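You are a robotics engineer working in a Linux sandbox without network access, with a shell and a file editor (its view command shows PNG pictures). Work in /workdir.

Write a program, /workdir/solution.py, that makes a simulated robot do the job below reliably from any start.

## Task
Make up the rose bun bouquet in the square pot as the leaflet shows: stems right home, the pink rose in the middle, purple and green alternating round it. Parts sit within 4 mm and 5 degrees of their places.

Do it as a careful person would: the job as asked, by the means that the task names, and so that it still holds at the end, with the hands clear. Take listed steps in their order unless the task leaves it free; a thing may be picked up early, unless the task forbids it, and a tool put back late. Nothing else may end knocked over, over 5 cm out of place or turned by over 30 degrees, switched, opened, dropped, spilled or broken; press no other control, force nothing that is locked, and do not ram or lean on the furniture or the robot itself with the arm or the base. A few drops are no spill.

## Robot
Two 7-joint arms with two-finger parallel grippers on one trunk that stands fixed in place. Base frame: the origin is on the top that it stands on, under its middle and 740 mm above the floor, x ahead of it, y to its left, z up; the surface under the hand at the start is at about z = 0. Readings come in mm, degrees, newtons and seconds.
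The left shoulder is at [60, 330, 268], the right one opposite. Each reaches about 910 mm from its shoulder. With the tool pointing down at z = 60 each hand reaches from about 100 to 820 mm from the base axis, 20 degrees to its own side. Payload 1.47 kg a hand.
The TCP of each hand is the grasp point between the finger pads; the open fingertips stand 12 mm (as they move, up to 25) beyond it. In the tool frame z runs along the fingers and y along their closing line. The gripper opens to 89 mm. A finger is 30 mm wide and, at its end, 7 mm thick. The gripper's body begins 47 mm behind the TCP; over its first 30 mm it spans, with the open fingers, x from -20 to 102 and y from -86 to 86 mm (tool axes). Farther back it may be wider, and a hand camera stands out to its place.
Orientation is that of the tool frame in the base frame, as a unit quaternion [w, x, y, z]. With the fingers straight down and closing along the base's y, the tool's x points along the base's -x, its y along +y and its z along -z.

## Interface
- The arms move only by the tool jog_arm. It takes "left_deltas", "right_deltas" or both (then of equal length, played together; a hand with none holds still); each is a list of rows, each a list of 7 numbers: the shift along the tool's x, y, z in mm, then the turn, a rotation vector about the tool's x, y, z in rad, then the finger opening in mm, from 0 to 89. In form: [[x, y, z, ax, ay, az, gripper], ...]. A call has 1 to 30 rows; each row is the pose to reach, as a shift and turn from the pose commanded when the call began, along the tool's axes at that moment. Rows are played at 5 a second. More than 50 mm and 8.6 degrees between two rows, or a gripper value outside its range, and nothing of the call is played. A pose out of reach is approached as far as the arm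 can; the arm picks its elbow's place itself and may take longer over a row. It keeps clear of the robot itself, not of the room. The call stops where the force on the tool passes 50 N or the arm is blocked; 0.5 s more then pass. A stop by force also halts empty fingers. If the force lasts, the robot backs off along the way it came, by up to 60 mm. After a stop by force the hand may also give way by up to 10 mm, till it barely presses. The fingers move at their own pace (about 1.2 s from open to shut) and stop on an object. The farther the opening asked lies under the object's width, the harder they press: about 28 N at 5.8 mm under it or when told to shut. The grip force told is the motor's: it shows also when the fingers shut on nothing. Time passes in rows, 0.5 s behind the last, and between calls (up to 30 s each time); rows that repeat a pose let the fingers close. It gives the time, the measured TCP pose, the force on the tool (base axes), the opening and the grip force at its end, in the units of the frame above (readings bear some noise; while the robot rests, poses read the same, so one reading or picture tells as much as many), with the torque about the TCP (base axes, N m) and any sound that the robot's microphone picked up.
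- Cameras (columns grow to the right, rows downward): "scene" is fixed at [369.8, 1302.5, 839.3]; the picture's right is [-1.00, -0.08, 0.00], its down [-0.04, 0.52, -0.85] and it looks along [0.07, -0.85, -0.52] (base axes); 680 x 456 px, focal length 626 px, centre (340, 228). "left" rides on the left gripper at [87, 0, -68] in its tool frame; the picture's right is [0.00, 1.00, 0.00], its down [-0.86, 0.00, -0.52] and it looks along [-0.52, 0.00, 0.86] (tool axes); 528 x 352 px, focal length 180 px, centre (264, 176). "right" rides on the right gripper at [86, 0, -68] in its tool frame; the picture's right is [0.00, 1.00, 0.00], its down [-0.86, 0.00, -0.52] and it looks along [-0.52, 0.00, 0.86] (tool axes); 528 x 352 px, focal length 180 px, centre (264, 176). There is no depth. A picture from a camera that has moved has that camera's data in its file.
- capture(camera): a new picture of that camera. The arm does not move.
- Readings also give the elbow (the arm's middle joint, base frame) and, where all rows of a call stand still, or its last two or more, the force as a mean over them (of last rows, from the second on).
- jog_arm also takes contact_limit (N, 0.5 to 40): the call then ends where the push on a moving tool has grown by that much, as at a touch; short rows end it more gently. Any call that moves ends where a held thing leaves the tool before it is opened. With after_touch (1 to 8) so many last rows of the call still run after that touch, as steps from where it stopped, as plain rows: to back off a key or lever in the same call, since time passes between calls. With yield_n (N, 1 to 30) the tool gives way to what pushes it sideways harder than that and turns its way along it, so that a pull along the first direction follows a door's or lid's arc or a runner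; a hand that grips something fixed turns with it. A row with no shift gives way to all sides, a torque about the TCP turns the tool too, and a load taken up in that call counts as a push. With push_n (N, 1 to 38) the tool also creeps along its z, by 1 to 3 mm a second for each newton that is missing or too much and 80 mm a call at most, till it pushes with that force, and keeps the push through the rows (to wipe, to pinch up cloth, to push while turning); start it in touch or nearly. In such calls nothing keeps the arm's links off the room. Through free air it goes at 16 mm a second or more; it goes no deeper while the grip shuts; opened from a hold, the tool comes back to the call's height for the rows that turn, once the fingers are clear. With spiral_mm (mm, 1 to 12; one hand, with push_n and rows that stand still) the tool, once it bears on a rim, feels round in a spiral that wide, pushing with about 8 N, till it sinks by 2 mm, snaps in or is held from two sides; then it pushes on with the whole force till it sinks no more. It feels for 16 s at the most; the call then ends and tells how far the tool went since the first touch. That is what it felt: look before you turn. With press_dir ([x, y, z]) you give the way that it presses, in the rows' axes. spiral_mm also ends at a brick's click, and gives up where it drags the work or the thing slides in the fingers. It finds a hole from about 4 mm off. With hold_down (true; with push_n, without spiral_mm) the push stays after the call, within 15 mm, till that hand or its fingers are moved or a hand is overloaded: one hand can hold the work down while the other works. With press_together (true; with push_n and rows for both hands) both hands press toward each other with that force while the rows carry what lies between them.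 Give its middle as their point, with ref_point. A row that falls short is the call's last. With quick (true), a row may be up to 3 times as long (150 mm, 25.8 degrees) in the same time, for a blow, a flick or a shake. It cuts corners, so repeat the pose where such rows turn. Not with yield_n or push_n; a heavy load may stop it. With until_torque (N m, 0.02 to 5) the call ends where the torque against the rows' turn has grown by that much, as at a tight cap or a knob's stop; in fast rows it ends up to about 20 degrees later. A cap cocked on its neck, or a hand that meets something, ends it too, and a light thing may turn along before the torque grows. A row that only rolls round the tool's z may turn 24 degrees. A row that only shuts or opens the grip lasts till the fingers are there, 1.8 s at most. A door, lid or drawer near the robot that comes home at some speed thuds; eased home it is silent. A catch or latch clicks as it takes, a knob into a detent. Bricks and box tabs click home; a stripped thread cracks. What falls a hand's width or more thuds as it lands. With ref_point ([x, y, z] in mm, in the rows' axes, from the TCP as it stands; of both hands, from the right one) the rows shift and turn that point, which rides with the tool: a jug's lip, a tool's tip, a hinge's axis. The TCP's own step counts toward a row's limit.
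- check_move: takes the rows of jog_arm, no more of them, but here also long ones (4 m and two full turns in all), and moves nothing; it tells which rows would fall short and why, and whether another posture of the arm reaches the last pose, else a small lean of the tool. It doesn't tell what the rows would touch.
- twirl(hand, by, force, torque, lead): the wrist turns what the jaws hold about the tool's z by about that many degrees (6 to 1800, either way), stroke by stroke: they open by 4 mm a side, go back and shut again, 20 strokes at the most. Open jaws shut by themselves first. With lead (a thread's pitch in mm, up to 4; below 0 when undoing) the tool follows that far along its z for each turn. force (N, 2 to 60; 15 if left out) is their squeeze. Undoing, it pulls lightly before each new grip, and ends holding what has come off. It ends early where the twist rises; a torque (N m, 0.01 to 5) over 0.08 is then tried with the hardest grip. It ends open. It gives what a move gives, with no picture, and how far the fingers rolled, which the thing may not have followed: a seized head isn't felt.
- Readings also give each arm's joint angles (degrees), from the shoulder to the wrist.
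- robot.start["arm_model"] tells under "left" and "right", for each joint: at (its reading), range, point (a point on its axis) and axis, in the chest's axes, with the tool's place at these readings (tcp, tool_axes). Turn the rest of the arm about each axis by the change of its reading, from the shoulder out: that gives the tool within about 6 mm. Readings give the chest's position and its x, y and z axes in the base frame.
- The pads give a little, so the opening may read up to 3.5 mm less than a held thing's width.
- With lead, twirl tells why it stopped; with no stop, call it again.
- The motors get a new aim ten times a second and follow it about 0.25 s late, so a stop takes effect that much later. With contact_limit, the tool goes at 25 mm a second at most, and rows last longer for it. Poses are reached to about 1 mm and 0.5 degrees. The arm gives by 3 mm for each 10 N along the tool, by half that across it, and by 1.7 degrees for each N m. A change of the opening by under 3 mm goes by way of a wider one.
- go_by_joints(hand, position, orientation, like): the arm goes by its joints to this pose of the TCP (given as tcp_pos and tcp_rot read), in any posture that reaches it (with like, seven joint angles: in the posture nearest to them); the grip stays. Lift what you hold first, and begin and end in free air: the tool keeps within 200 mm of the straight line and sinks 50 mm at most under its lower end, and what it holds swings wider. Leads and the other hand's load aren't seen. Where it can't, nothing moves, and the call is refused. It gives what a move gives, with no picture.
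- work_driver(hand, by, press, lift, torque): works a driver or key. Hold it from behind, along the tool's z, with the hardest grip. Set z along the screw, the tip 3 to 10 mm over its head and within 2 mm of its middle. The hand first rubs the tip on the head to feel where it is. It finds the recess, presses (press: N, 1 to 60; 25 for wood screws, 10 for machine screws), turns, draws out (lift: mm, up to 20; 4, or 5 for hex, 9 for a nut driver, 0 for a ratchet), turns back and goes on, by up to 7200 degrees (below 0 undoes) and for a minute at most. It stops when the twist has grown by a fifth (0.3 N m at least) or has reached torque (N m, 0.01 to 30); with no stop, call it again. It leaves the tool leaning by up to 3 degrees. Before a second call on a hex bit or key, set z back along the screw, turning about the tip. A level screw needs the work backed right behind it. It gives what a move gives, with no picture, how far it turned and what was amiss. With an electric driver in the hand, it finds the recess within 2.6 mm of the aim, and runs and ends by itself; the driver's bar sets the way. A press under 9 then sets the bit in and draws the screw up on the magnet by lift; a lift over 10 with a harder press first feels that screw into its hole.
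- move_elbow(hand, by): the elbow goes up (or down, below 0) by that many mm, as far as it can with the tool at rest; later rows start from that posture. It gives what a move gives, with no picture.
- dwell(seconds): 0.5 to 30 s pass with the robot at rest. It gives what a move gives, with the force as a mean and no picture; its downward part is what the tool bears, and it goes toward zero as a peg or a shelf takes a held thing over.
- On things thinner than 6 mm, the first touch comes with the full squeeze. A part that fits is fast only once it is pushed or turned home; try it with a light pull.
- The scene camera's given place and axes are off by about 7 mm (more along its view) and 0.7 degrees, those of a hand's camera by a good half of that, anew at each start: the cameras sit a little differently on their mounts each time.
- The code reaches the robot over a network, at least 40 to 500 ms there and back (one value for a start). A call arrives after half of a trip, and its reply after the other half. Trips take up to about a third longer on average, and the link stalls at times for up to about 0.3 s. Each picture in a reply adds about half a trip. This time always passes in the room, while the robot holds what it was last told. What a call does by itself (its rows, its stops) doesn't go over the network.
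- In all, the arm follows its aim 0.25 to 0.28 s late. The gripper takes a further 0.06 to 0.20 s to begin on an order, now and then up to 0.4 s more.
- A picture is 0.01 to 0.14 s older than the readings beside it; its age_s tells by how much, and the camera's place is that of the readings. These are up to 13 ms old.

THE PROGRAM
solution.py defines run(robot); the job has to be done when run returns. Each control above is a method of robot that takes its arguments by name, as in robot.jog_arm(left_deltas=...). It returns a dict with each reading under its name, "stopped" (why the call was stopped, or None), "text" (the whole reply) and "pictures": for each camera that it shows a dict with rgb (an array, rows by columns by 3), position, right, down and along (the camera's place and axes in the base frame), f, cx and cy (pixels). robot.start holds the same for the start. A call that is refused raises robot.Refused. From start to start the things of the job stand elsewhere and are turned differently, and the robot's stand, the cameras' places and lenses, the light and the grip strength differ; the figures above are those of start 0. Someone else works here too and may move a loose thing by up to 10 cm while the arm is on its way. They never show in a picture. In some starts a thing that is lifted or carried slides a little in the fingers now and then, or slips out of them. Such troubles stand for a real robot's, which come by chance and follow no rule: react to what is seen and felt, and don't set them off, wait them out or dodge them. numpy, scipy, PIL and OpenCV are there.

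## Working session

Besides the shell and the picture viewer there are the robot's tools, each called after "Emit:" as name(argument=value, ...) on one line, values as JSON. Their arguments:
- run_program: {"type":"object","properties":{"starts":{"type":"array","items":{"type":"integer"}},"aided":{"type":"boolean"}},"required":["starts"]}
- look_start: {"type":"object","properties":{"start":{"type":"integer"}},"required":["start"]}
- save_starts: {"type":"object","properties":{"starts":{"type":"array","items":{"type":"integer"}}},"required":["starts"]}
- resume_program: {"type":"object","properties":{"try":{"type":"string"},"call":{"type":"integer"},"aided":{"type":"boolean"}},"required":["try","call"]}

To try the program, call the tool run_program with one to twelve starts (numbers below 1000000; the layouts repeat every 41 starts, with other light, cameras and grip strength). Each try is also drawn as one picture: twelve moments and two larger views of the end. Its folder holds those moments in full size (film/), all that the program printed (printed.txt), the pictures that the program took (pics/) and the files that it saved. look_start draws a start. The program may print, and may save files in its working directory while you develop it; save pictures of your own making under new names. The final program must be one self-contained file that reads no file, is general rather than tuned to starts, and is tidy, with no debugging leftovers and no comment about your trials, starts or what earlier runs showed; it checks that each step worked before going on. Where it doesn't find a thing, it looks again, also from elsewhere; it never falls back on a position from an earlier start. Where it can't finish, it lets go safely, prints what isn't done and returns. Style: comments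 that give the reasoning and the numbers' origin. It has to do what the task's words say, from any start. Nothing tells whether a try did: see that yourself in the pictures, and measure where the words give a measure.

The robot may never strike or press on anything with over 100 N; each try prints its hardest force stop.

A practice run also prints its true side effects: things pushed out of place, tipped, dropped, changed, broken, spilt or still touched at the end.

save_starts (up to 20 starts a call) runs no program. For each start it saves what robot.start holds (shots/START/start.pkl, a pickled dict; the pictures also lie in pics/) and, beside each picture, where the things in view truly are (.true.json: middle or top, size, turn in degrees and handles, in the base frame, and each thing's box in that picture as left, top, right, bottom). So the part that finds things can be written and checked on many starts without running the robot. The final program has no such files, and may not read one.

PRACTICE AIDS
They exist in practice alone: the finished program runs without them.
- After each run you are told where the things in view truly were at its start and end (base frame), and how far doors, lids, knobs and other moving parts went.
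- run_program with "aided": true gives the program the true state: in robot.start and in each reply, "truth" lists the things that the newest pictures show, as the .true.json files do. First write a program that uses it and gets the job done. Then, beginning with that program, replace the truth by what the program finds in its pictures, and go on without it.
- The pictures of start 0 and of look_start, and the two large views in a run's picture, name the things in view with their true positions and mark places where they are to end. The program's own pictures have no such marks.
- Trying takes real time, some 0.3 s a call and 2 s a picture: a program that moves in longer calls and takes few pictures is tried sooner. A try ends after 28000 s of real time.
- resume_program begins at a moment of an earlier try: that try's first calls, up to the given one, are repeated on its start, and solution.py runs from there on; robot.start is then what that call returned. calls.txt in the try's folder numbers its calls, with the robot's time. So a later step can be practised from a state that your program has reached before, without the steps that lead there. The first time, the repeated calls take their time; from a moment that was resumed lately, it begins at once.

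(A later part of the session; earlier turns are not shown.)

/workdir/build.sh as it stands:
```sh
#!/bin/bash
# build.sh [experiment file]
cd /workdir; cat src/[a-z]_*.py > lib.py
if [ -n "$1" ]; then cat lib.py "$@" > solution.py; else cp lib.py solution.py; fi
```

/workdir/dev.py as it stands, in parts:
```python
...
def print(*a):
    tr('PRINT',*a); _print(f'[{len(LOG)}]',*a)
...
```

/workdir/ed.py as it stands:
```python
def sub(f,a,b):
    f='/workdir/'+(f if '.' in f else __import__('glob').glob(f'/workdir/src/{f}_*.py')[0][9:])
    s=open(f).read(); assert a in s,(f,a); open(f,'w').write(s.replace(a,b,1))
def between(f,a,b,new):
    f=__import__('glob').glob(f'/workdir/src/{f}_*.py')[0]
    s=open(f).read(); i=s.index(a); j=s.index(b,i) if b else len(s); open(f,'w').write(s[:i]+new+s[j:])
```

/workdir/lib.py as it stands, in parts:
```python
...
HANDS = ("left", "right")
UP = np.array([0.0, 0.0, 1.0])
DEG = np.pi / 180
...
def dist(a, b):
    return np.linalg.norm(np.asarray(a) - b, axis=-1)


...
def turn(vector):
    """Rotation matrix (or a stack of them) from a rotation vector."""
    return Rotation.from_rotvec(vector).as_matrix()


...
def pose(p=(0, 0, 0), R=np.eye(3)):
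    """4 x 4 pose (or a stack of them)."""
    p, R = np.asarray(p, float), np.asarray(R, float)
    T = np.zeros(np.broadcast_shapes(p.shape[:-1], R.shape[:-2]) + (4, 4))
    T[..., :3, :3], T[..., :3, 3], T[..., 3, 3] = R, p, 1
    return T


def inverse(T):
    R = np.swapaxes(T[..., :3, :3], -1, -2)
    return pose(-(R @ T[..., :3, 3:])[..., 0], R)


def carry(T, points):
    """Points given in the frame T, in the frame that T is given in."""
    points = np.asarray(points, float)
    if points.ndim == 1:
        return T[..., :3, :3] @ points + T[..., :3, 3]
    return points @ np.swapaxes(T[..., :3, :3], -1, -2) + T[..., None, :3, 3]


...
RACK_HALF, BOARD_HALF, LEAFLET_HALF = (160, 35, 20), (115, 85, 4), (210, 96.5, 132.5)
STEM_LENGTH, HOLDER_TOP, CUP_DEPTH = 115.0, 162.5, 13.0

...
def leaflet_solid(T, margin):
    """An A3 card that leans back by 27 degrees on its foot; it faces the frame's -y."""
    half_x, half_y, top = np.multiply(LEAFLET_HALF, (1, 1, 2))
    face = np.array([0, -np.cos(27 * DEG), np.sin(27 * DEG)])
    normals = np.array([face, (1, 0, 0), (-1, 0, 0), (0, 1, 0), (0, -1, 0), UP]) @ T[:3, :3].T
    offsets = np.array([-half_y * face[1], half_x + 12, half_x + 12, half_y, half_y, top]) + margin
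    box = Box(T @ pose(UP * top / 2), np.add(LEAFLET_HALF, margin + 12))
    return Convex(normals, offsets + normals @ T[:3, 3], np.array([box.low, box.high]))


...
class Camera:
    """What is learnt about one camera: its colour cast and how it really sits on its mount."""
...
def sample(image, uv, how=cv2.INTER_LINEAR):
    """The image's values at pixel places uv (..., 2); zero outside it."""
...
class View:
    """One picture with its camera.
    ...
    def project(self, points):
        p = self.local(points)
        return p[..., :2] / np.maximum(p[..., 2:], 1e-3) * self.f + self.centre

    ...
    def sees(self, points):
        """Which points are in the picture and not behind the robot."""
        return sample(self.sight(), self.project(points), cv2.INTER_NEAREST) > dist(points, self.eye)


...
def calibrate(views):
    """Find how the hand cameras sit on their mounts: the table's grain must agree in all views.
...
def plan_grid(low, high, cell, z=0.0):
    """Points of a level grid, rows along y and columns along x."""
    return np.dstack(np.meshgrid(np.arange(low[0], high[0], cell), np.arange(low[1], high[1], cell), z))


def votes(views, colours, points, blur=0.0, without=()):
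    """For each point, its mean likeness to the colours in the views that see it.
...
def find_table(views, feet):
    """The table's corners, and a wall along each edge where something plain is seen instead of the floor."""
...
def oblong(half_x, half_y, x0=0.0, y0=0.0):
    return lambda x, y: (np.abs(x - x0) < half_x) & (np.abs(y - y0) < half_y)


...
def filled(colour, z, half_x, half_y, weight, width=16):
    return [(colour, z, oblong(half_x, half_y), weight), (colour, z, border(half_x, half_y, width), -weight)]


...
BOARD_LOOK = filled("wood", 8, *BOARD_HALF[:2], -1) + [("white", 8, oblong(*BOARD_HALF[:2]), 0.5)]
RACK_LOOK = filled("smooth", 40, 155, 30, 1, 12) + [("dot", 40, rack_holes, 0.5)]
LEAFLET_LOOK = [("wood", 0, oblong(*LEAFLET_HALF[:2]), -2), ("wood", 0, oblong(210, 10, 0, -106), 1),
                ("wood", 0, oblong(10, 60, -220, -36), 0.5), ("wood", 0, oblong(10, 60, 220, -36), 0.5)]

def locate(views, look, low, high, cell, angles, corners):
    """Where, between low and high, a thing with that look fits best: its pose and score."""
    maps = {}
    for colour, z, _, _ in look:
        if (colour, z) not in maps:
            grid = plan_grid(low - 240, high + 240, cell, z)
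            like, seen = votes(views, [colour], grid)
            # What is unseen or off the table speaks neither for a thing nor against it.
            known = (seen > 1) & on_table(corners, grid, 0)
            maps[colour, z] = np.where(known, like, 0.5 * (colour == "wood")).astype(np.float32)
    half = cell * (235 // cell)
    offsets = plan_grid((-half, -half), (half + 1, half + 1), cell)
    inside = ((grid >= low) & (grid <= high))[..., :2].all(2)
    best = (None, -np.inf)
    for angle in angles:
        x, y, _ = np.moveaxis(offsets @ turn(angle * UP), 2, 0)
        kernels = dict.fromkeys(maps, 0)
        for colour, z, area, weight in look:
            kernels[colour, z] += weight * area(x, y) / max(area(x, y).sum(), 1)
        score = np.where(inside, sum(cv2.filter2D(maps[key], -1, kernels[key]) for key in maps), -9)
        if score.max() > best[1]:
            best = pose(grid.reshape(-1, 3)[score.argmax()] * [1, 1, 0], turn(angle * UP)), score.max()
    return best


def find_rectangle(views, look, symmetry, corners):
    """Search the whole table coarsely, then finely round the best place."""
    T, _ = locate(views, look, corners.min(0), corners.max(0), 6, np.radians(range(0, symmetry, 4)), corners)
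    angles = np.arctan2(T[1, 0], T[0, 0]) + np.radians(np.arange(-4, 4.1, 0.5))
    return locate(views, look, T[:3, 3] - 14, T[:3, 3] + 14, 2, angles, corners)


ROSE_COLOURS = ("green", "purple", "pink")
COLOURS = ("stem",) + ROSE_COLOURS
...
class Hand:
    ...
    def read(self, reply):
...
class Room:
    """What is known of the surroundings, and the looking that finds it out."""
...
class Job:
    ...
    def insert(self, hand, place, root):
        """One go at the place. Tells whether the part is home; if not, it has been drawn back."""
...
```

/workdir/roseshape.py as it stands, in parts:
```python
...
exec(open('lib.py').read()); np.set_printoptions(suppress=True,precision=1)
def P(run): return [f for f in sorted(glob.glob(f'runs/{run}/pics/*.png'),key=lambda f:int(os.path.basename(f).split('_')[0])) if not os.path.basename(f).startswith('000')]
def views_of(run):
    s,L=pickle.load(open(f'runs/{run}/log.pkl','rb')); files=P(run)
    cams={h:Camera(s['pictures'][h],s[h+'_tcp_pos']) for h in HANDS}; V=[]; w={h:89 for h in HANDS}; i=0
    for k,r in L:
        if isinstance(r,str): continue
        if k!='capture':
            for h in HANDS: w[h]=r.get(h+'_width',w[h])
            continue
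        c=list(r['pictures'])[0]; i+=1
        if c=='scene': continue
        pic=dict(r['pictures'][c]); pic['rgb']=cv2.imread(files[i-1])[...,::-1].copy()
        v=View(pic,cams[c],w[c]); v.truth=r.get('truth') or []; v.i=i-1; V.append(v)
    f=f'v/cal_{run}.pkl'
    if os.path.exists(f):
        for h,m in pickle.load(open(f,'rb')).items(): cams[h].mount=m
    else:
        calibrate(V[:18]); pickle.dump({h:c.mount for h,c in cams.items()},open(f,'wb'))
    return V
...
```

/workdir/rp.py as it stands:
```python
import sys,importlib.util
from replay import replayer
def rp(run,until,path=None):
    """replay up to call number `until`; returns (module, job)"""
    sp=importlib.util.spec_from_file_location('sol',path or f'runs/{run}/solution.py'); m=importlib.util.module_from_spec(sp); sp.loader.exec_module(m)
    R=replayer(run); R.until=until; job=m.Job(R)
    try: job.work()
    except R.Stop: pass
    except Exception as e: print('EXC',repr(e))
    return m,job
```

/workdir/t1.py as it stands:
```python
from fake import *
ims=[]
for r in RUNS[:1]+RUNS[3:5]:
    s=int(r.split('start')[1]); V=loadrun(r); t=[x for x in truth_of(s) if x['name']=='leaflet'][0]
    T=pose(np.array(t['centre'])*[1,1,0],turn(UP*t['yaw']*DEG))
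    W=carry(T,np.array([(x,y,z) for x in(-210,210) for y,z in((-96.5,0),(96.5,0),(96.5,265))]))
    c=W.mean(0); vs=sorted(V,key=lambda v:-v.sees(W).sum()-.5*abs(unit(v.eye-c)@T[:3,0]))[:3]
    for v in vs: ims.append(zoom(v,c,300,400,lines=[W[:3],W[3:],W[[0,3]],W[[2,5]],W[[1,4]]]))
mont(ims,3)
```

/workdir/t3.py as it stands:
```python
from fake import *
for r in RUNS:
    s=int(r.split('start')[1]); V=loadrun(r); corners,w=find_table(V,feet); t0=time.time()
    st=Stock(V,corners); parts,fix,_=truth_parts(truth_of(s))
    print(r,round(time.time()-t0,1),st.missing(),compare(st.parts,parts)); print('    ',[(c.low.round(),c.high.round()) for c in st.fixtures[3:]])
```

View /workdir/v/a.png

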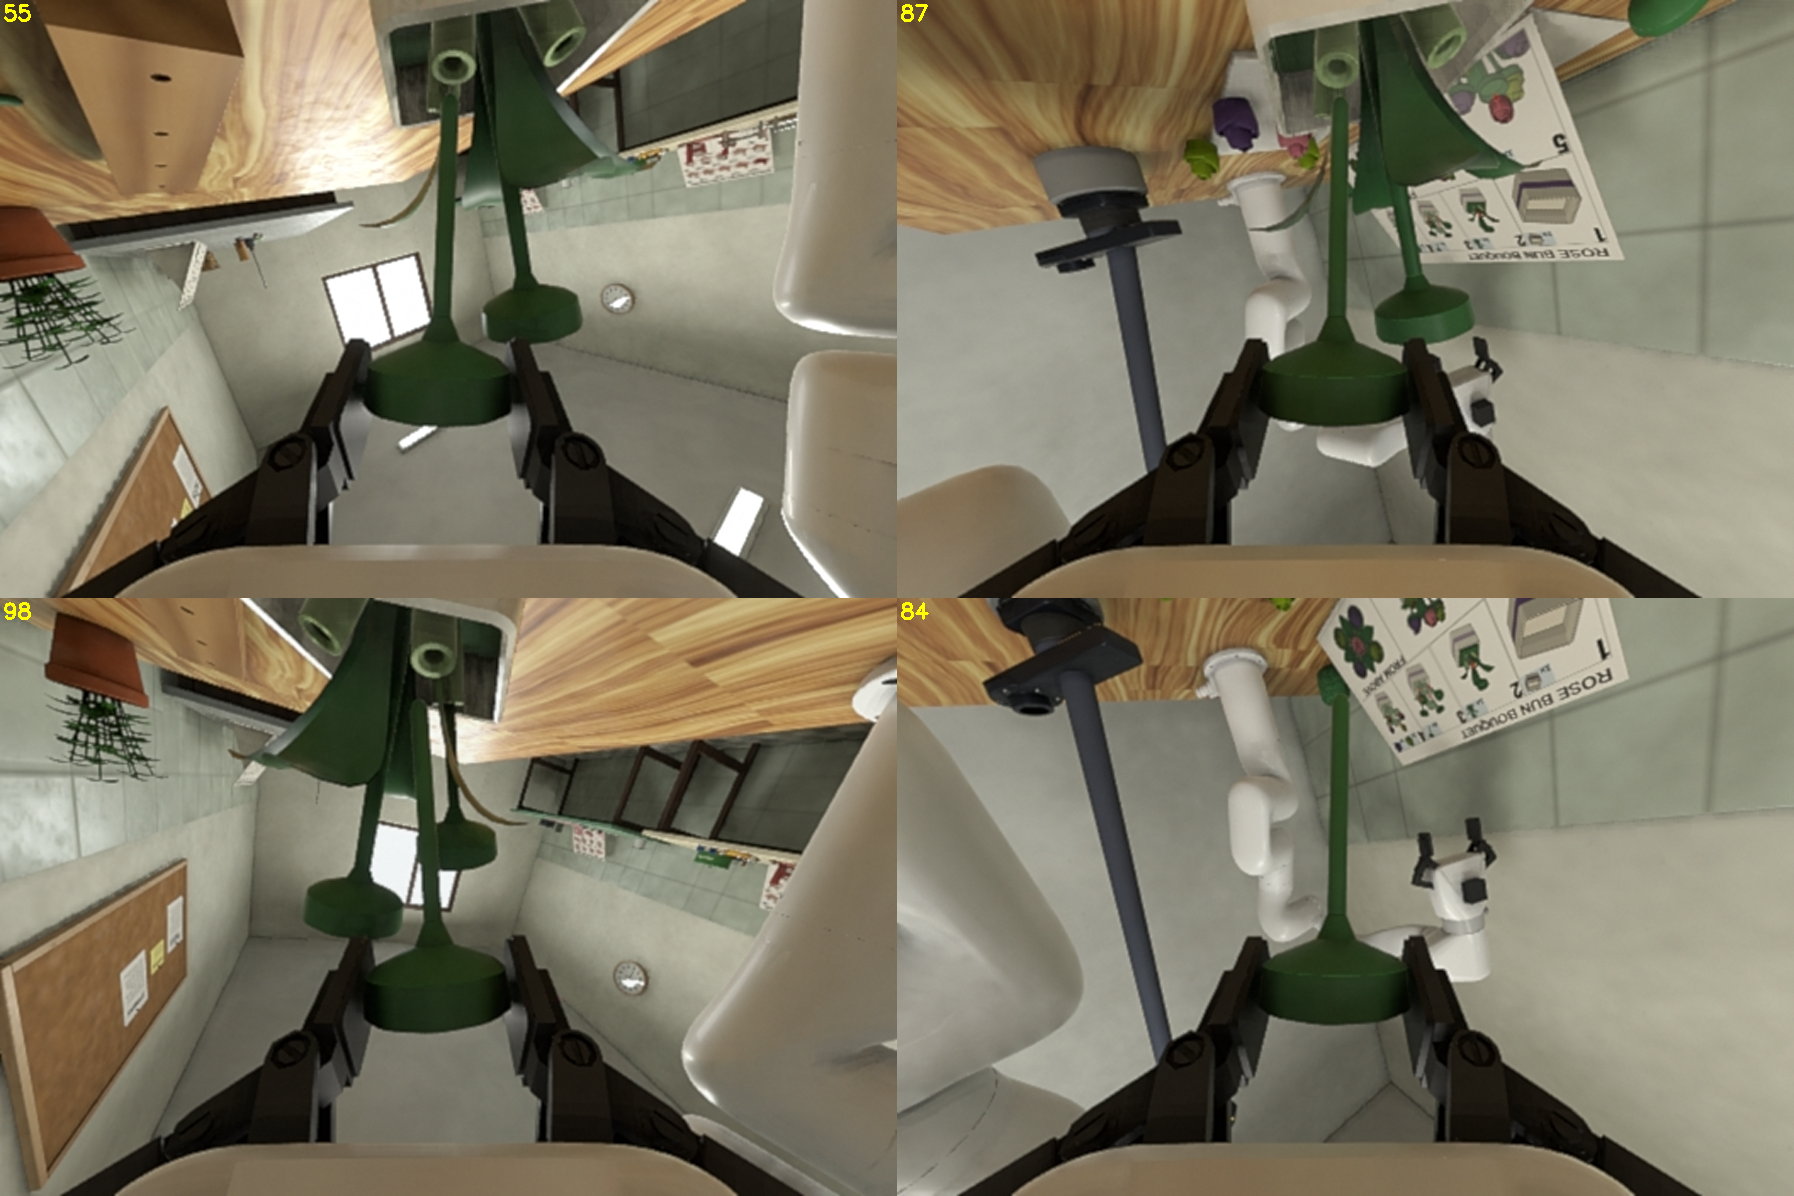

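```bash
cd /workdir; ls runs; ls v/*.pkl; head -30 fake.py; cat t2.py; cat t5.py | head -50
```

```text
002_start1
004_start0
005_start26
006_start26
007_start26
008_start0
008_start17
008_start2
008_start26
008_start5
008_start9
009_start0
009_start11
009_start17
009_start2
009_start26
009_start9
010_start0
011_start26
012_start26
013_start26
014_start1
014_start10
014_start14
015_start0
015_start26
v/cal_013_start26.pkl
v/cal_014_start1.pkl
v/cal_014_start10.pkl
v/cal_014_start14.pkl
v/h_013_start26.pkl
v/roserays.pkl
v/survey_013_596.pkl
from off import *
import json,glob
exec(open('devbase.py').read())
def truth_of(s):
    seen={}
    for f in glob.glob(f'shots/{s}/pics/*.true.json'):
        for t in json.load(open(f))['things']: seen[(t['name'],tuple(t['centre']))]=t
    return [seen[k] for k in sorted(seen)]
class Fake:
    class Refused(Exception): pass
    def __init__(s,n):
        s.start=pickle.load(open(f'shots/{n}/start.pkl','rb')); s.start['truth']=truth_of(n)
        s.arm={h:Arm(s.start,h) for h in HANDS}; s.q={h:np.radians(s.start[h+'_joint angles']) for h in HANDS}; s.w={h:89. for h in HANDS}
    def reply(s):
        r=dict(stopped=None,text='')
        for h in HANDS:
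            T=s.arm[h].forward(s.q[h])[0]; x,y,z,w=Rotation.from_matrix(T[:3,:3]).as_quat()
            r.update({h+'_tcp_pos':T[:3,3],h+'_tcp_rot':[w,x,y,z],h+'_joint angles':np.degrees(s.q[h]),h+'_width':s.w[h],h+'_ft_force':[0,0,0],h+'_finger_force':0})
        return r
    def go_by_joints(s,hand,position,orientation,like): s.q[hand]=np.radians(like); return s.reply()
    def capture(s,camera): return dict(pictures=s.start['pictures'],text='')
    def jog_arm(s,**kw):
        for h in HANDS:
            if h+'_deltas' in kw:
                T0=s.arm[h].forward(s.q[h])[0]
                for r in kw[h+'_deltas']:
                    q,ok=s.arm[h].track((T0@pose(r[:3],turn(r[3:6])))[None],s.q[h][None]); s.q[h]=q[0]; s.w[h]=r[6]
        return s.reply()
from fake import *
import sys
def truth_stock(s,truth):
    parts,fix,walls=truth_parts(truth); st=Stock.__new__(Stock); st.parts=parts
    g=lambda n:[pose(np.array(t['centre'])*[1,1,0],turn(UP*t['yaw']*DEG)) for t in truth if n in t['name']]
    st.board=g('board')[0]; lf=g('leaflet'); rk=g('rack')
    if not rk:
        sm=[p for p in parts if p.name=='stem' and p.tilt<.1]
    st.fixtures=[leaflet_solid(lf[0],8) if lf else Cylinder(pose([2e3,0,0]),0,1,1),Box(st.board@pose(4*UP),BOARD_HALF),Box(rk[0]@pose(20*UP),np.add(RACK_HALF,(2,1,0))) if rk else Cylinder(pose([2e3,0,0]),0,1,1)]
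    B=st.board; c=np.mean([p.centre for p in parts],0)*[1,1,0]; n=B[:3,1]*np.sign(B[:3,1]@c); e=B[:3,0]
    st.corners=np.array([c+a*e+b*n for a,b in((-750,-380),(750,-380),(750,330),(-750,330))])
    return st,walls
if __name__=='__main__':
  for s in map(int,sys.argv[1:]):
    t0=time.time(); F=Fake(s); job=Job(F); room=job.room; room.stock,room.walls=truth_stock(s,F.start['truth']); st=room.stock; out=[]
    for it in range(20):
        step=job.next_step()
        if not step: break
        parts=[p for p in st.named(step[0]) if p.seat is None]
        pl=plan_transfer(room,parts,step[1],room.hands,lambda h,*but:room.solids(*but)+h.other.shoulder())
        if not pl.part:
            out.append(f'NONE-{step[0]}{[p.centre.round() for p in parts]}'); pl=Plan(0,parts[0],None,step[1][0],None)
        else: out.append(f"{step[0][0]}{pl.cost:.0f}{pl.pick.hand.name[0]}{np.degrees(np.arctan2(-pl.pick.grasp.T[2,0],-pl.pick.grasp.T[2,2])):.0f}{'r' if pl.pick.grasp.width<10 else ''}{'>' if pl.rest is not None else ''}")
        if pl.rest is not None: pl.part.T=pl.rest
        elif step[0]=='holder': pl.part.T=pl.place.base.T@IN_POT; st.seat(pl.part,np.eye(4)); st.seat(pl.place.base,inverse(IN_POT))
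        else: st.seat(pl.part,pl.place.base.seat@pl.place.offset)
    print(s,' '.join(out),round(time.time()-t0),flush=True)
from rp import *
import numpy as np,sys
run=sys.argv[1]
sp=importlib.util.spec_from_file_location('sol',f'runs/{run}/solution.py'); m=importlib.util.module_from_spec(sp); sp.loader.exec_module(m)
R=replayer(run); job=m.Job(R); out=[]
sw=m.Hand.swing
def swing(h,q,*a):
    q0=h.q; sw(h,q,*a)
    dev=m.dist(h.arm.forward(np.linspace(q0,q,9))[:,:3,3],h.arm.forward(np.linspace(q0,h.q,9))[:,:3,3]).max()
    out.append((R.i,round(np.degrees(np.abs(q-q0).max())),round(np.degrees(np.abs(h.q-q).max())),round(dev)))
m.Hand.swing=swing
try: job.work()
except BaseException as e: print(repr(e))
print(out)
```

```bash
cd /workdir; cat > surveys.py <<'E'
# surveys.py: cache every survey of the given runs as v/sv/<run>_<call>.pkl ; load(f) gives views, corners, truth
import sys,pickle,glob,os,re,time
exec(open('/workdir/lib.py').read()); np.set_printoptions(suppress=True,precision=1,linewidth=220)
def P(run): return [f for f in sorted(glob.glob(f'runs/{run}/pics/*.png'),key=lambda f:int(os.path.basename(f).split('_')[0])) if not os.path.basename(f).startswith('000')]
def walk(run):
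    """yields (call, view) for each capture, with calibrated cameras; the room is kept up to date"""
    s,L=pickle.load(open(f'runs/{run}/log.pkl','rb')); L=[(k,r) for k,r in L if not isinstance(r,str)]; files=P(run)
    class R:
        start=s
        def capture(self,camera): return self.r
    rb=R(); room=Room(rb); i=0; out=[]
    for n,(k,r) in enumerate(L):
        if k!='capture':
            for h in room.hands:
                if h.name+'_tcp_pos' in r: h.read(r)
            continue
        c=list(r['pictures'])[0]; i+=1
        if c=='scene': continue
        rb.r=dict(r,pictures={c:dict(r['pictures'][c],rgb=cv2.imread(files[i-1])[...,::-1].copy())})
        v=room.hands[HANDS.index(c)].look(); v.truth=r.get('truth') or []; v.call=n+1; v.hand=c; v.n=i-1; out.append(v)
    return room,out
def load(f):
    d=pickle.load(open(f,'rb')); cams={}
    for h,(m,c,o) in d['cams'].items(): cam=cams[h]=Camera.__new__(Camera); cam.mount,cam.cast,cam.offset=m,c,o
    return [View(p,cams[h],w,b) for p,h,w,b in d['views']],d['corners'],d['truth']
if __name__=='__main__':
  os.makedirs('v/sv',exist_ok=True)
  for run in sys.argv[1:]:
    room,V=walk(run)
    try: S=[(int(a),int(b)) for a,b in re.findall(r'\[(\d+)\] survey -> (\d+) views',open(f'runs/{run}/trace.txt').read())]
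    except FileNotFoundError: S=[(V[min(len(V),18)-1].call,min(len(V),18))]
    for j,(call,n) in enumerate(S):
        W=[v for v in V if v.call<=call][-n:]
        if j==0: calibrate(W); corners,_=find_table(W,room.feet)
        truth={(t['name'],tuple(t['centre'])):t for v in W for t in v.truth}
        pickle.dump(dict(cams={h.name:(h.camera.mount,h.camera.cast,h.camera.offset) for h in room.hands},views=[(v.picture,v.hand,v.width,v.body) for v in W],corners=corners,truth=list(truth.values())),open(f'v/sv/{run}_{call}.pkl','wb'))
    print(run,S,flush=True)
E
(python3 surveys.py 015_start0 015_start26 014_start1 014_start10 014_start14 & python3 surveys.py 013_start26 009_start0 009_start11 009_start17 009_start2 009_start9 008_start5 ; wait) 2>&1 | tail -20
cat > svtest.py <<'E'
from surveys import *
for f in sorted(glob.glob('v/sv/*.pkl')) if len(sys.argv)<2 else sys.argv[1:]:
    V,corners,truth=load(f); o=[]
    for name,look,sym in (('leaflet',LEAFLET_LOOK,360),('board',BOARD_LOOK,180),('rack',RACK_LOOK,180)):
        T,sc=find_rectangle(V,look,sym,corners); t=[t for t in truth if name in t['name']]
        if t: t=t[-1]; G=pose(np.array(t['centre'])*[1,1,0],turn(UP*t['yaw']*DEG)); D=inverse(G)@T; o.append(f"{name} {D[:2,3]} {(np.degrees(np.arctan2(D[1,0],D[0,0]))+sym/2)%sym-sym/2:.1f} s{sc:.2f}")
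    print(f[5:-4],len(V),*o,flush=True)
E
python3 svtest.py
```

```text
013_start26 [(44, 18), (202, 14), (447, 22), (596, 30), (631, 14), (714, 14), (867, 30), (959, 14)]
Traceback (most recent call last):
  File "/workdir/surveys.py", line 29, in <module>
    room,V=walk(run)
           ~~~~^^^^^
  File "/workdir/surveys.py", line 7, in walk
    s,L=pickle.load(open(f'runs/{run}/log.pkl','rb')); L=[(k,r) for k,r in L if not isinstance(r,str)]; files=P(run)
    ^^^
ValueError: too many values to unpack (expected 2)
015_start0 [(51, 18), (107, 14), (229, 14), (365, 14), (487, 14), (764, 14), (862, 22)]
015_start26 [(44, 18)]
014_start1 [(45, 18)]
014_start10 [(48, 18)]
014_start14 [(47, 18)]
013_start26_202 14 leaflet [ 0.8 -2.1] -0.0 s1.60 board [-1.8 -3.1] -0.5 s1.21 rack [ -6.6 -21.1] -8.5 s0.32
013_start26_44 18 leaflet [ 0.6 -4.1] -0.5 s1.44 board [-1.8 -3.1] -0.5 s1.27 rack [ -6.6 -21.1] -10.0 s0.33
013_start26_447 22 leaflet [ 0.6 -4.1] -0.5 s1.47 board [-1.8 -3.1] -0.5 s1.24 rack [-3.  -1.1] 0.0 s0.45
013_start26_596 30 leaflet [-1.6 -5.9] -0.5 s1.28 board [-1.8 -3.1] -0.5 s1.26 rack [ -8.5 -31.2] 1.5 s0.31
013_start26_631 14 leaflet [-1.4 -3.9] -0.0 s1.51 board [-1.8 -3.1] -0.5 s1.25 rack [-1. -1.] 0.0 s0.37
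013_start26_714 14 leaflet [-1.4 -3.9] -0.5 s1.41 board [-1.8 -3.1] -0.5 s1.31 rack [ 1.1 -3. ] 1.0 s0.36
013_start26_867 30 leaflet [ 0.6 -4.1] -0.5 s1.44 board [-1.8 -3.1] -0.5 s1.29 rack [-1. -1.] 0.0 s0.33
013_start26_959 14 leaflet [ 0.6 -4.1] -0.5 s1.51 board [-1.8 -3.1] -0.5 s1.27 rack [ -6.5 -31.1] 0.0 s0.30
014_start10_48 18 leaflet [-2.2 -2. ] -1.0 s1.34 board [-2.2 -0.2] 0.0 s1.33
014_start14_47 18 leaflet [58.1 -3.6] 2.5 s1.33 board [-1.4 -0.4] 0.5 s1.31 rack [  5.7 -15.6] 6.5 s0.36
014_start1_45 18 leaflet [-38.   -5.6] -2.0 s1.27 board [-1.4  0.2] 0.0 s1.26 rack [-0.7 -2.1] -0.5 s0.41
015_start0_107 14 leaflet [-26.2  -8.5] -2.5 s1.23 board [0. 0.] 0.0 s1.24 rack [-0.6 -0.8] -1.0 s0.51
015_start0_229 14 leaflet [-3. -6.] 0.0 s1.30 board [0. 0.] 0.0 s1.20 rack [  5.6 -19.8] 8.5 s0.34
015_start0_365 14 leaflet [-4.2 -4.4] -1.5 s1.30 board [0. 0.] 0.0 s1.18 rack [-0.6 -0.8] 0.0 s0.50
015_start0_487 14 leaflet [51.4 -5.1] 0.5 s1.24 board [0. 0.] 0.0 s1.16 rack [  5.2 -17. ] 7.5 s0.34
015_start0_51 18 leaflet [-17.  -4.] -1.5 s1.30 board [-1.6 -1.3] 0.0 s1.22 rack [  5.2 -17. ] 7.5 s0.39
015_start0_764 14 leaflet [-37.9 -31.1] -13.0 s1.26 board [-1.6 -1.3] 0.0 s1.33 rack [ 1.1 -2. ] 0.5 s0.47
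015_start0_862 22 leaflet [57.2 -4.5] 0.5 s1.21 board [-1.6 -1.3] 0.0 s1.32 rack [-0.6 -0.8] 0.5 s0.34
015_start26_44 18 leaflet [ 0.6 -4.1] -0.5 s1.44 board [-1.9 -1.1] -0.5 s1.27 rack [ -6.6 -23.1] -10.0 s0.33
```

```bash
cd /workdir; cat > /tmp/k.py <<'E'
import os,sys; os.chdir('/workdir'); sys.path.insert(0,'.')
from surveys import *
rows=[]
for f in ('013_start26_44','015_start0_51','014_start14_47','014_start1_45','014_start10_48'):
    V,corners,truth=load(f'v/sv/{f}.pkl'); t=[t for t in truth if 'rack' in t['name']]
    G=pose(np.array(t[-1]['centre'])*[1,1,0],turn(UP*t[-1]['yaw']*DEG)) if t else find_rectangle(V,RACK_LOOK,180,corners)[0]
    row=[]
    g=carry(G,plan_grid((-220,-110),(220,110),1.2,40).reshape(-1,3)).reshape(184,367,3)
    num=0;den=0; G2=[]
    for v in V:
        w=v.sees(g)*np.minimum(1,(550/dist(g,v.eye))**4); num=num+w[...,None]*sample(v.rgb.astype(np.float32),v.project(g)); den=den+w
    row.append((num/np.maximum(den,1e-6)[...,None])[...,::-1]*1.2)
    sm,dot,seen=votes(V,['smooth','dot'],g)
    row+= [np.dstack([255*sm]*3),np.dstack([400*dot]*3)]
    # agreement of the grain at z=0 and at z=40
    for z in (0,40):
        g0=g*[1,1,0]+z*UP; S=0;Q=0;N=0
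        for v in V:
            grey=np.log(sample(v.rgb[...,1].astype(np.float32),v.project(g0))+8); gr=cv2.GaussianBlur(grey,(0,0),1.2)-cv2.GaussianBlur(grey,(0,0),5)
            w=cv2.erode(v.sees(g0).astype(np.uint8),np.ones((15,15)))*(dist(g0,v.eye)<750); gr=w*gr/np.sqrt(cv2.GaussianBlur(gr**2,(0,0),4)+1e-4); S=S+gr;Q=Q+gr**2;N=N+w
        a=cv2.GaussianBlur((S**2-Q)/np.maximum(N*(N-1),1),(0,0),3); row.append(np.dstack([400*a]*3))
    row=[r.clip(0,255).astype(np.uint8).copy() for r in row]
    for r in row:
        for x in (-160,160):
            for y in (-35,35): cv2.circle(r,(int((x+220)/1.2),int((y+110)/1.2)),2,(0,0,255),-1)
    rows.append(np.hstack(row))
cv2.imwrite('v/a.png',np.vstack(rows))
E
python3 /tmp/k.py
```

```text
(no output)
```

View /workdir/v/a.png

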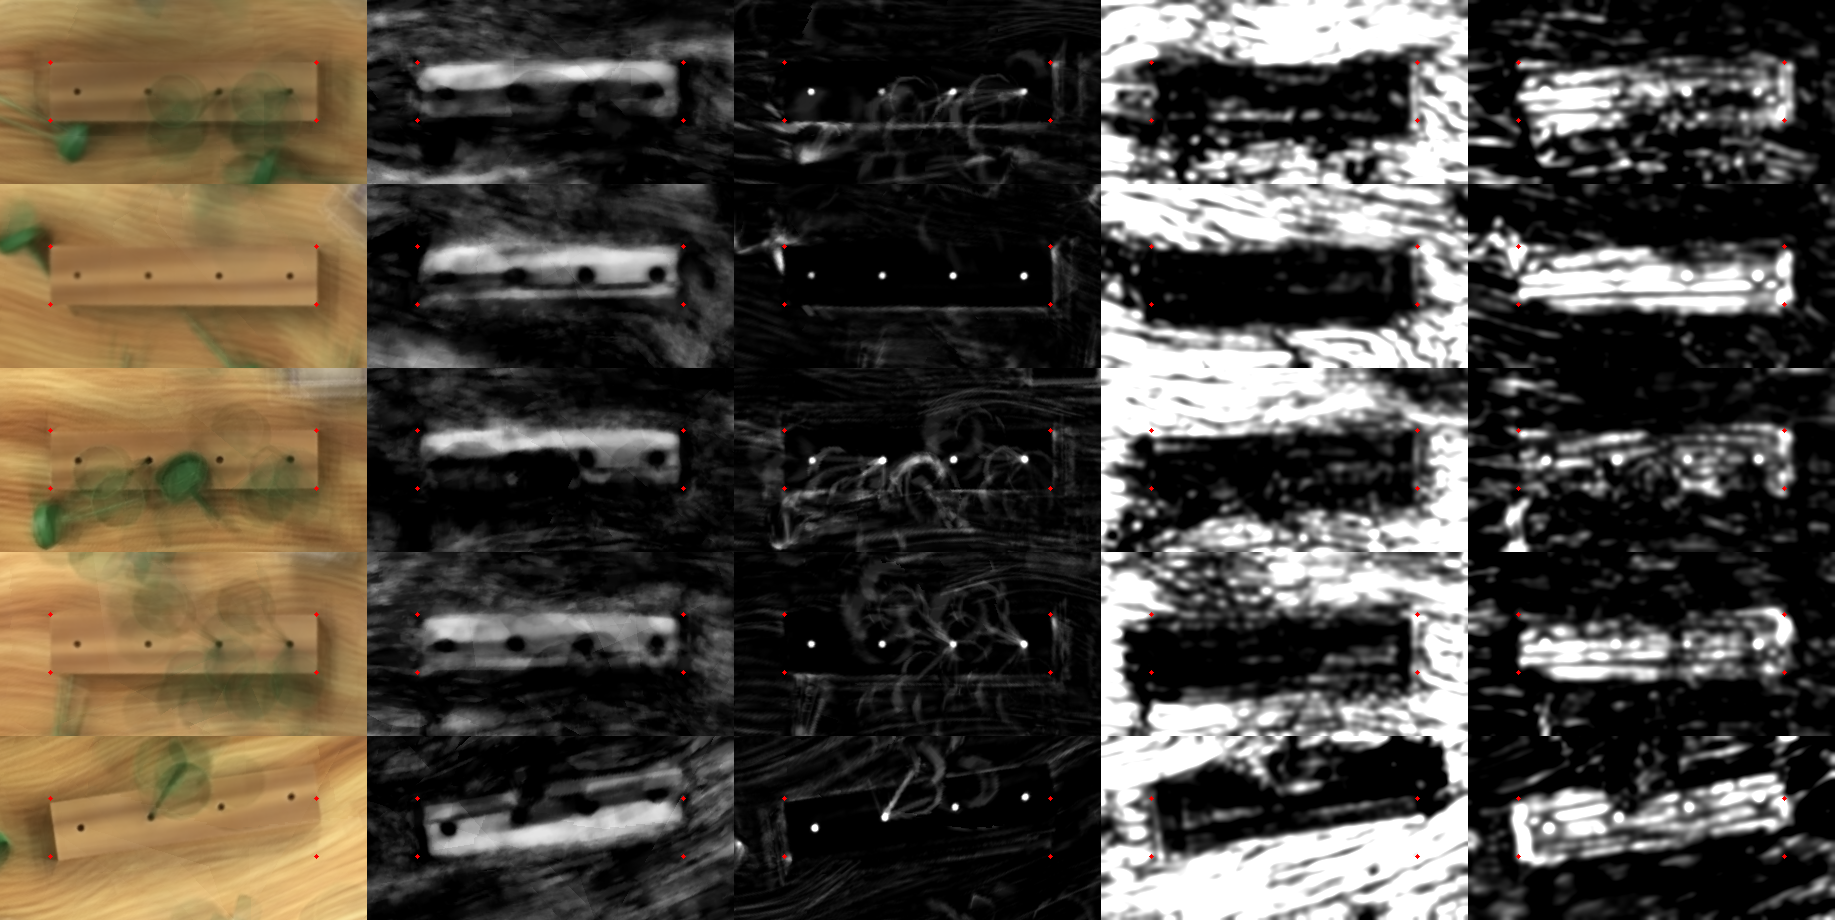

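```bash
cd /workdir; python3 - <<'E'
from ed import *
between('f','RACK_LOOK =','def locate','''RACK_LOOK = filled("smooth", 40, 155, 30, 1, 12) + [("dot", 40, rack_holes, 1)]


def leaflet_edges(z):
    """At this height, the wood is seen past the card's sides, but not through it."""
    y = z * np.tan(LEAFLET_LEAN) - LEAFLET_HALF[1]
    return [("wood", z, oblong(9, 4, side * (LEAFLET_HALF[0] + out), y), weight)
            for side in (-1, 1) for out, weight in ((9, 0.3), (-9, -0.6))]


LEAFLET_LOOK = ([("wood", 0, oblong(*LEAFLET_HALF[:2]), -2), ("wood", 0, oblong(210, 10, 0, -106), 1)]
                + [area for z in (20, 70, 120, 170) for area in leaflet_edges(z)])


''')
between('f','    angles = np.arctan2(T[1, 0], T[0, 0]) + np.radians(np.arange(-4','ROSE_COLOURS =','''    angles = np.arctan2(T[1, 0], T[0, 0]) + np.radians(np.arange(-15, 16))
    return locate(views, look, T[:3, 3] - 60, T[:3, 3] + 60, 2, angles, corners)


''')
sub('c','''STEM_LENGTH, HOLDER_TOP''','''LEAFLET_LEAN = 27 * DEG
STEM_LENGTH, HOLDER_TOP''')
sub('c','''"""An A3 card that leans back by 27 degrees on its foot;''','''"""An A3 card that leans back on its foot;''')
sub('c','-np.cos(27 * DEG), np.sin(27 * DEG)','-np.cos(LEAFLET_LEAN), np.sin(LEAFLET_LEAN)')
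E
./build.sh; F=(v/sv/*.pkl); time (python3 svtest.py "${F[@]:0:10}" > /tmp/o1 & python3 svtest.py "${F[@]:10}" > /tmp/o2; wait); cat /tmp/o1 /tmp/o2; grep -n "log.pkl\|pickle" off.py t1.py t3.py | head
```

```text
013_start26_202 14 leaflet [ 1.  -0.1] -0.0 s1.96 board [-1.8 -3.1] 0.0 s1.21 rack [-0.9 -3. ] 0.0 s0.46
013_start26_44 18 leaflet [ 1.  -0.1] -0.0 s2.22 board [-1.9 -1.1] 0.0 s1.27 rack [-1. -1.] 0.0 s0.52
013_start26_447 22 leaflet [-1.2 -1.9] -1.0 s1.81 board [-1.8 -3.1] 0.0 s1.24 rack [-1. -1.] 0.0 s0.64
013_start26_596 30 leaflet [-1.   0.1] -0.0 s1.99 board [-1.8 -3.1] 0.0 s1.26 rack [-1. -1.] 0.0 s0.43
013_start26_631 14 leaflet [-1.   0.1] -1.0 s1.88 board [-1.8 -3.1] 0.0 s1.25 rack [-1. -1.] 0.0 s0.56
013_start26_714 14 leaflet [ 1.  -0.1] -0.0 s2.29 board [-1.8 -3.1] 0.0 s1.31 rack [-1. -1.] 0.0 s0.53
013_start26_867 30 leaflet [ 1.  -0.1] -0.0 s1.90 board [-1.8 -3.1] 0.0 s1.29 rack [-1. -1.] 0.0 s0.49
013_start26_959 14 leaflet [-1.   0.1] -1.0 s1.73 board [-1.8 -3.1] 0.0 s1.27 rack [-1. -1.] 0.0 s0.42
014_start10_48 18 leaflet [0.7 0.7] 0.0 s2.25 board [-2.2 -0.2] 0.0 s1.33
014_start14_47 18 leaflet [-0.   1.4] 0.0 s2.41 board [-1.4 -0.4] 1.0 s1.31 rack [ 0.  -1.4] 0.0 s0.62
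014_start1_45 18 leaflet [1.4 1.5] 0.0 s2.18 board [-1.4  0.2] 0.0 s1.26 rack [ 0.7 -0.7] 0.0 s0.62
015_start0_107 14 leaflet [-0.6  0.8] 0.0 s2.18 board [0. 0.] 0.0 s1.24 rack [-0.6 -0.8] -1.0 s0.72
015_start0_229 14 leaflet [-0.6  0.8] -1.0 s2.02 board [0. 0.] 0.0 s1.20 rack [-458.   231.6] -51.0 s0.41
015_start0_365 14 leaflet [-0.6  0.8] -1.0 s1.92 board [0. 0.] 0.0 s1.18 rack [-0.6 -0.8] 0.0 s0.69
015_start0_487 14 leaflet [-0.6  0.8] 0.0 s2.05 board [0. 0.] 0.0 s1.16 rack [-401.8  189.8] -68.0 s0.45
015_start0_51 18 leaflet [-0.6  0.8] -1.0 s2.22 board [-1.6 -1.3] 0.0 s1.22 rack [ 1.1 -2. ] 0.0 s0.54
015_start0_764 14 leaflet [-2.  1.] -1.0 s2.09 board [-1.6 -1.3] 0.0 s1.33 rack [ 1.1 -2. ] 0.0 s0.66
015_start0_862 22 leaflet [-0.4  2.2] -1.0 s2.12 board [-1.6 -1.3] 0.0 s1.32 rack [-0.6 -0.8] 0.0 s0.50
015_start26_44 18 leaflet [ 1.  -0.1] -0.0 s2.22 board [-1.9 -1.1] 0.0 s1.27 rack [-1. -1.] 1.0 s0.51
off.py:2:import pickle,time,os
off.py:5:    S=pickle.load(open(f'shots/{start}/start.pkl','rb'))
off.py:9:        L=pickle.load(open(f'runs/{r}/log.pkl','rb'))
off.py:43:    for h,m in pickle.load(open('mount26.pkl','rb')).items(): cams[h].mount=m
off.py:69:    s=int(run.split('start')[1]); S=pickle.load(open(f'shots/{s%41}/start.pkl','rb')) if os.path.exists(f'shots/{s}') else None
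off.py:70:    L=pickle.load(open(f'runs/{run}/log.pkl','rb'))
off.py:77:        if not os.path.exists(f): calibrate(V); pickle.dump({h:cams[h].mount for h in HANDS},open(f,'wb'))
off.py:78:        for h,m in pickle.load(open(f,'rb')).items(): cams[h].mount=m
real	0m49.215s
user	1m34.876s
sys	0m0.930s
```

```bash
cd /workdir; sed -n 66,82p off.py; cat > /tmp/l.py <<'E'
import os,sys; os.chdir('/workdir'); sys.path.insert(0,'.')
from surveys import *
LOOKS={'a':filled("smooth", 40, 155, 30, 1, 12) + [("dot", 40, rack_holes, 1),("dot",40,oblong(155,30),-2)],
'b':filled("smooth", 40, 155, 30, 1, 12) + [("dot", 40, rack_holes, 1),("dot",40,oblong(155,30),-2),("wood",40,oblong(155,30),.3)]}
for f in sys.argv[1:]:
    V,corners,truth=load(f); o=[]; t=[t for t in truth if 'rack' in t['name']]
    if not t: continue
    t=t[-1]; G=pose(np.array(t['centre'])*[1,1,0],turn(UP*t['yaw']*DEG))
    for name,look in LOOKS.items():
        T,sc=locate(V,look,corners.min(0),corners.max(0),6,np.radians(range(0,180,4)),corners); D=inverse(G)@T
        # best score away from the truth
        g=globals(); ot=on_table
        def far(c,p,m): return ot(c,p,m)&(dist(p[...,:2],G[:2,3])>150)
        g['on_table']=far; T2,sc2=locate(V,look,corners.min(0),corners.max(0),6,np.radians(range(0,180,4)),corners); g['on_table']=ot
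        o.append(f"{name} {D[:2,3]} {(np.degrees(np.arctan2(D[1,0],D[0,0]))+90)%180-90:.0f} s{sc:.2f} other {sc2:.2f} {T2[:2,3].round()}")
    print(f[5:-4],*o,flush=True)
E
F=(v/sv/*.pkl); time (python3 /tmp/l.py "${F[@]:0:10}" > /tmp/o1 & python3 /tmp/l.py "${F[@]:10}" > /tmp/o2; wait); cat /tmp/o1 /tmp/o2
```

```text
    print({k:round(float(x[k]),2) for k in keys},'n',len(s.fun),'mad',np.median(np.abs(s.fun)).round(2))
    return x,E
def loadrun(run,cal=True):
    s=int(run.split('start')[1]); S=pickle.load(open(f'shots/{s%41}/start.pkl','rb')) if os.path.exists(f'shots/{s}') else None
    L=pickle.load(open(f'runs/{run}/log.pkl','rb'))
    cams={h:Camera(S['pictures'][h],S.get(h+'_tcp_pos')) for h in HANDS}
    V=[]
    for e in L:
        v=View(e['pic'],cams[e['h']],e['rd'][e['h']+'_width'],e.get('body',())); v.e=e; V.append(v)
    f=f'runs/{run}/mount.pkl'
    if cal:
        if not os.path.exists(f): calibrate(V); pickle.dump({h:cams[h].mount for h in HANDS},open(f,'wb'))
        for h,m in pickle.load(open(f,'rb')).items(): cams[h].mount=m
    return V
def truths(V):
    seen={}
    for v in V:
013_start26_202 a [-1. -1.] -1 s0.45 other 0.45 [454. 306.] b [-1. -1.] -1 s0.74 other 0.74 [454. 306.]
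013_start26_44 a [-1. -1.] -1 s0.40 other 0.40 [454. 306.] b [ -6.7 -19.1] -9 s0.66 other 0.66 [436. 312.]
013_start26_447 a [-1. -1.] -1 s0.61 other 0.61 [454. 306.] b [-1. -1.] -1 s0.90 other 0.90 [454. 306.]
013_start26_596 a [-1. -1.] -1 s0.42 other 0.42 [454. 306.] b [-1. -1.] -1 s0.68 other 0.68 [454. 306.]
013_start26_631 a [-1. -1.] -1 s0.54 other 0.54 [454. 306.] b [-1. -1.] -1 s0.84 other 0.84 [454. 306.]
013_start26_714 a [-1. -1.] -1 s0.51 other 0.51 [454. 306.] b [-1. -1.] -1 s0.80 other 0.80 [454. 306.]
013_start26_867 a [-1. -1.] -1 s0.46 other 0.46 [454. 306.] b [-1. -1.] -1 s0.75 other 0.75 [454. 306.]
013_start26_959 a [-1. -1.] -1 s0.40 other 0.40 [454. 306.] b [-1. -1.] -1 s0.69 other 0.69 [454. 306.]
014_start14_47 a [0.  1.4] -1 s0.46 other 0.46 [622. 204.] b [0.  1.4] -1 s0.68 other 0.68 [622. 204.]
014_start1_45 a [-3.5 -2.1] -1 s0.56 other 0.56 [650. 232.] b [-3.5 -2.1] -1 s0.83 other 0.83 [650. 232.]
015_start0_107 a [-0.1 -3.6] 1 s0.62 other 0.62 [622. 252.] b [-0.1 -3.6] 1 s0.91 other 0.91 [622. 252.]
015_start0_229 a [-0.1 -3.6] 1 s0.44 other 0.44 [622. 252.] b [-0.1 -3.6] 1 s0.72 other 0.72 [622. 252.]
015_start0_365 a [-0.1 -3.6] 1 s0.56 other 0.56 [622. 252.] b [-0.1 -3.6] 1 s0.86 other 0.86 [622. 252.]
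015_start0_487 a [  6.3 -15.4] 9 s0.39 other 0.39 [610. 258.] b [  6.3 -15.4] 9 s0.67 other 0.67 [610. 258.]
015_start0_51 a [  6.3 -15.4] 9 s0.44 other 0.44 [610. 258.] b [  6.3 -15.4] 9 s0.74 other 0.74 [610. 258.]
015_start0_764 a [-0.1 -3.6] 1 s0.55 other 0.55 [622. 252.] b [-0.1 -3.6] 1 s0.85 other 0.85 [622. 252.]
015_start0_862 a [-0.1 -3.6] 1 s0.37 other 0.37 [622. 252.] b [-0.1 -3.6] 1 s0.66 other 0.66 [622. 252.]
015_start26_44 a [-1. -1.] -1 s0.38 other 0.38 [454. 306.] b [ -6.7 -19.1] -9 s0.65 other 0.65 [436. 312.]
real	0m25.117s
user	0m44.679s
sys	0m1.196s
```

```bash
cd /workdir; sed -i 's/g=globals(); ot=on_table/g=locate.__globals__; ot=on_table/' /tmp/l.py; F=(v/sv/*.pkl); time (python3 /tmp/l.py "${F[@]:0:10}" > /tmp/o1 & python3 /tmp/l.py "${F[@]:10}" > /tmp/o2; wait); cat /tmp/o1 /tmp/o2
```

```text
013_start26_202 a [-1. -1.] -1 s0.45 other 0.32 [  10. -150.] b [-1. -1.] -1 s0.74 other 0.54 [  10. -150.]
013_start26_44 a [-1. -1.] -1 s0.40 other 0.37 [  16. -114.] b [ -6.7 -19.1] -9 s0.66 other 0.58 [  16. -114.]
013_start26_447 a [-1. -1.] -1 s0.61 other 0.27 [ -50. -150.] b [-1. -1.] -1 s0.90 other 0.47 [ 34. 546.]
013_start26_596 a [-1. -1.] -1 s0.42 other 0.26 [ 34. 138.] b [-1. -1.] -1 s0.68 other 0.45 [-32. 138.]
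013_start26_631 a [-1. -1.] -1 s0.54 other 0.28 [ 34. 150.] b [-1. -1.] -1 s0.84 other 0.51 [ 202. -348.]
013_start26_714 a [-1. -1.] -1 s0.51 other 0.36 [-14. 138.] b [-1. -1.] -1 s0.80 other 0.57 [-14. 138.]
013_start26_867 a [-1. -1.] -1 s0.46 other 0.30 [ 28. 138.] b [-1. -1.] -1 s0.75 other 0.49 [-26. 138.]
013_start26_959 a [-1. -1.] -1 s0.40 other 0.29 [  16. -144.] b [-1. -1.] -1 s0.69 other 0.53 [  40. -552.]
014_start14_47 a [0.  1.4] -1 s0.46 other 0.36 [304. -66.] b [0.  1.4] -1 s0.68 other 0.51 [ 76. 138.]
014_start1_45 a [-3.5 -2.1] -1 s0.56 other 0.28 [1142.  352.] b [-3.5 -2.1] -1 s0.83 other 0.54 [998. 334.]
015_start0_107 a [-0.1 -3.6] 1 s0.62 other 0.36 [838. 690.] b [-0.1 -3.6] 1 s0.91 other 0.56 [838. 690.]
015_start0_229 a [-0.1 -3.6] 1 s0.44 other 0.31 [1132.  324.] b [-0.1 -3.6] 1 s0.72 other 0.54 [ 70. 126.]
015_start0_365 a [-0.1 -3.6] 1 s0.56 other 0.29 [1132.  336.] b [-0.1 -3.6] 1 s0.86 other 0.52 [ -74. -228.]
015_start0_487 a [  6.3 -15.4] 9 s0.39 other 0.34 [664. 858.] b [  6.3 -15.4] 9 s0.67 other 0.56 [934. 318.]
015_start0_51 a [  6.3 -15.4] 9 s0.44 other 0.26 [1084.  372.] b [  6.3 -15.4] 9 s0.74 other 0.50 [ 82. 132.]
015_start0_764 a [-0.1 -3.6] 1 s0.55 other 0.30 [466. 750.] b [-0.1 -3.6] 1 s0.85 other 0.55 [466. 750.]
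015_start0_862 a [-0.1 -3.6] 1 s0.37 other 0.26 [-50.  96.] b [-0.1 -3.6] 1 s0.66 other 0.49 [ -98. -126.]
015_start26_44 a [-1. -1.] -1 s0.38 other 0.33 [  16. -150.] b [ -6.7 -19.1] -9 s0.65 other 0.55 [-14. 144.]
real	0m25.451s
user	0m45.163s
sys	0m1.158s
```

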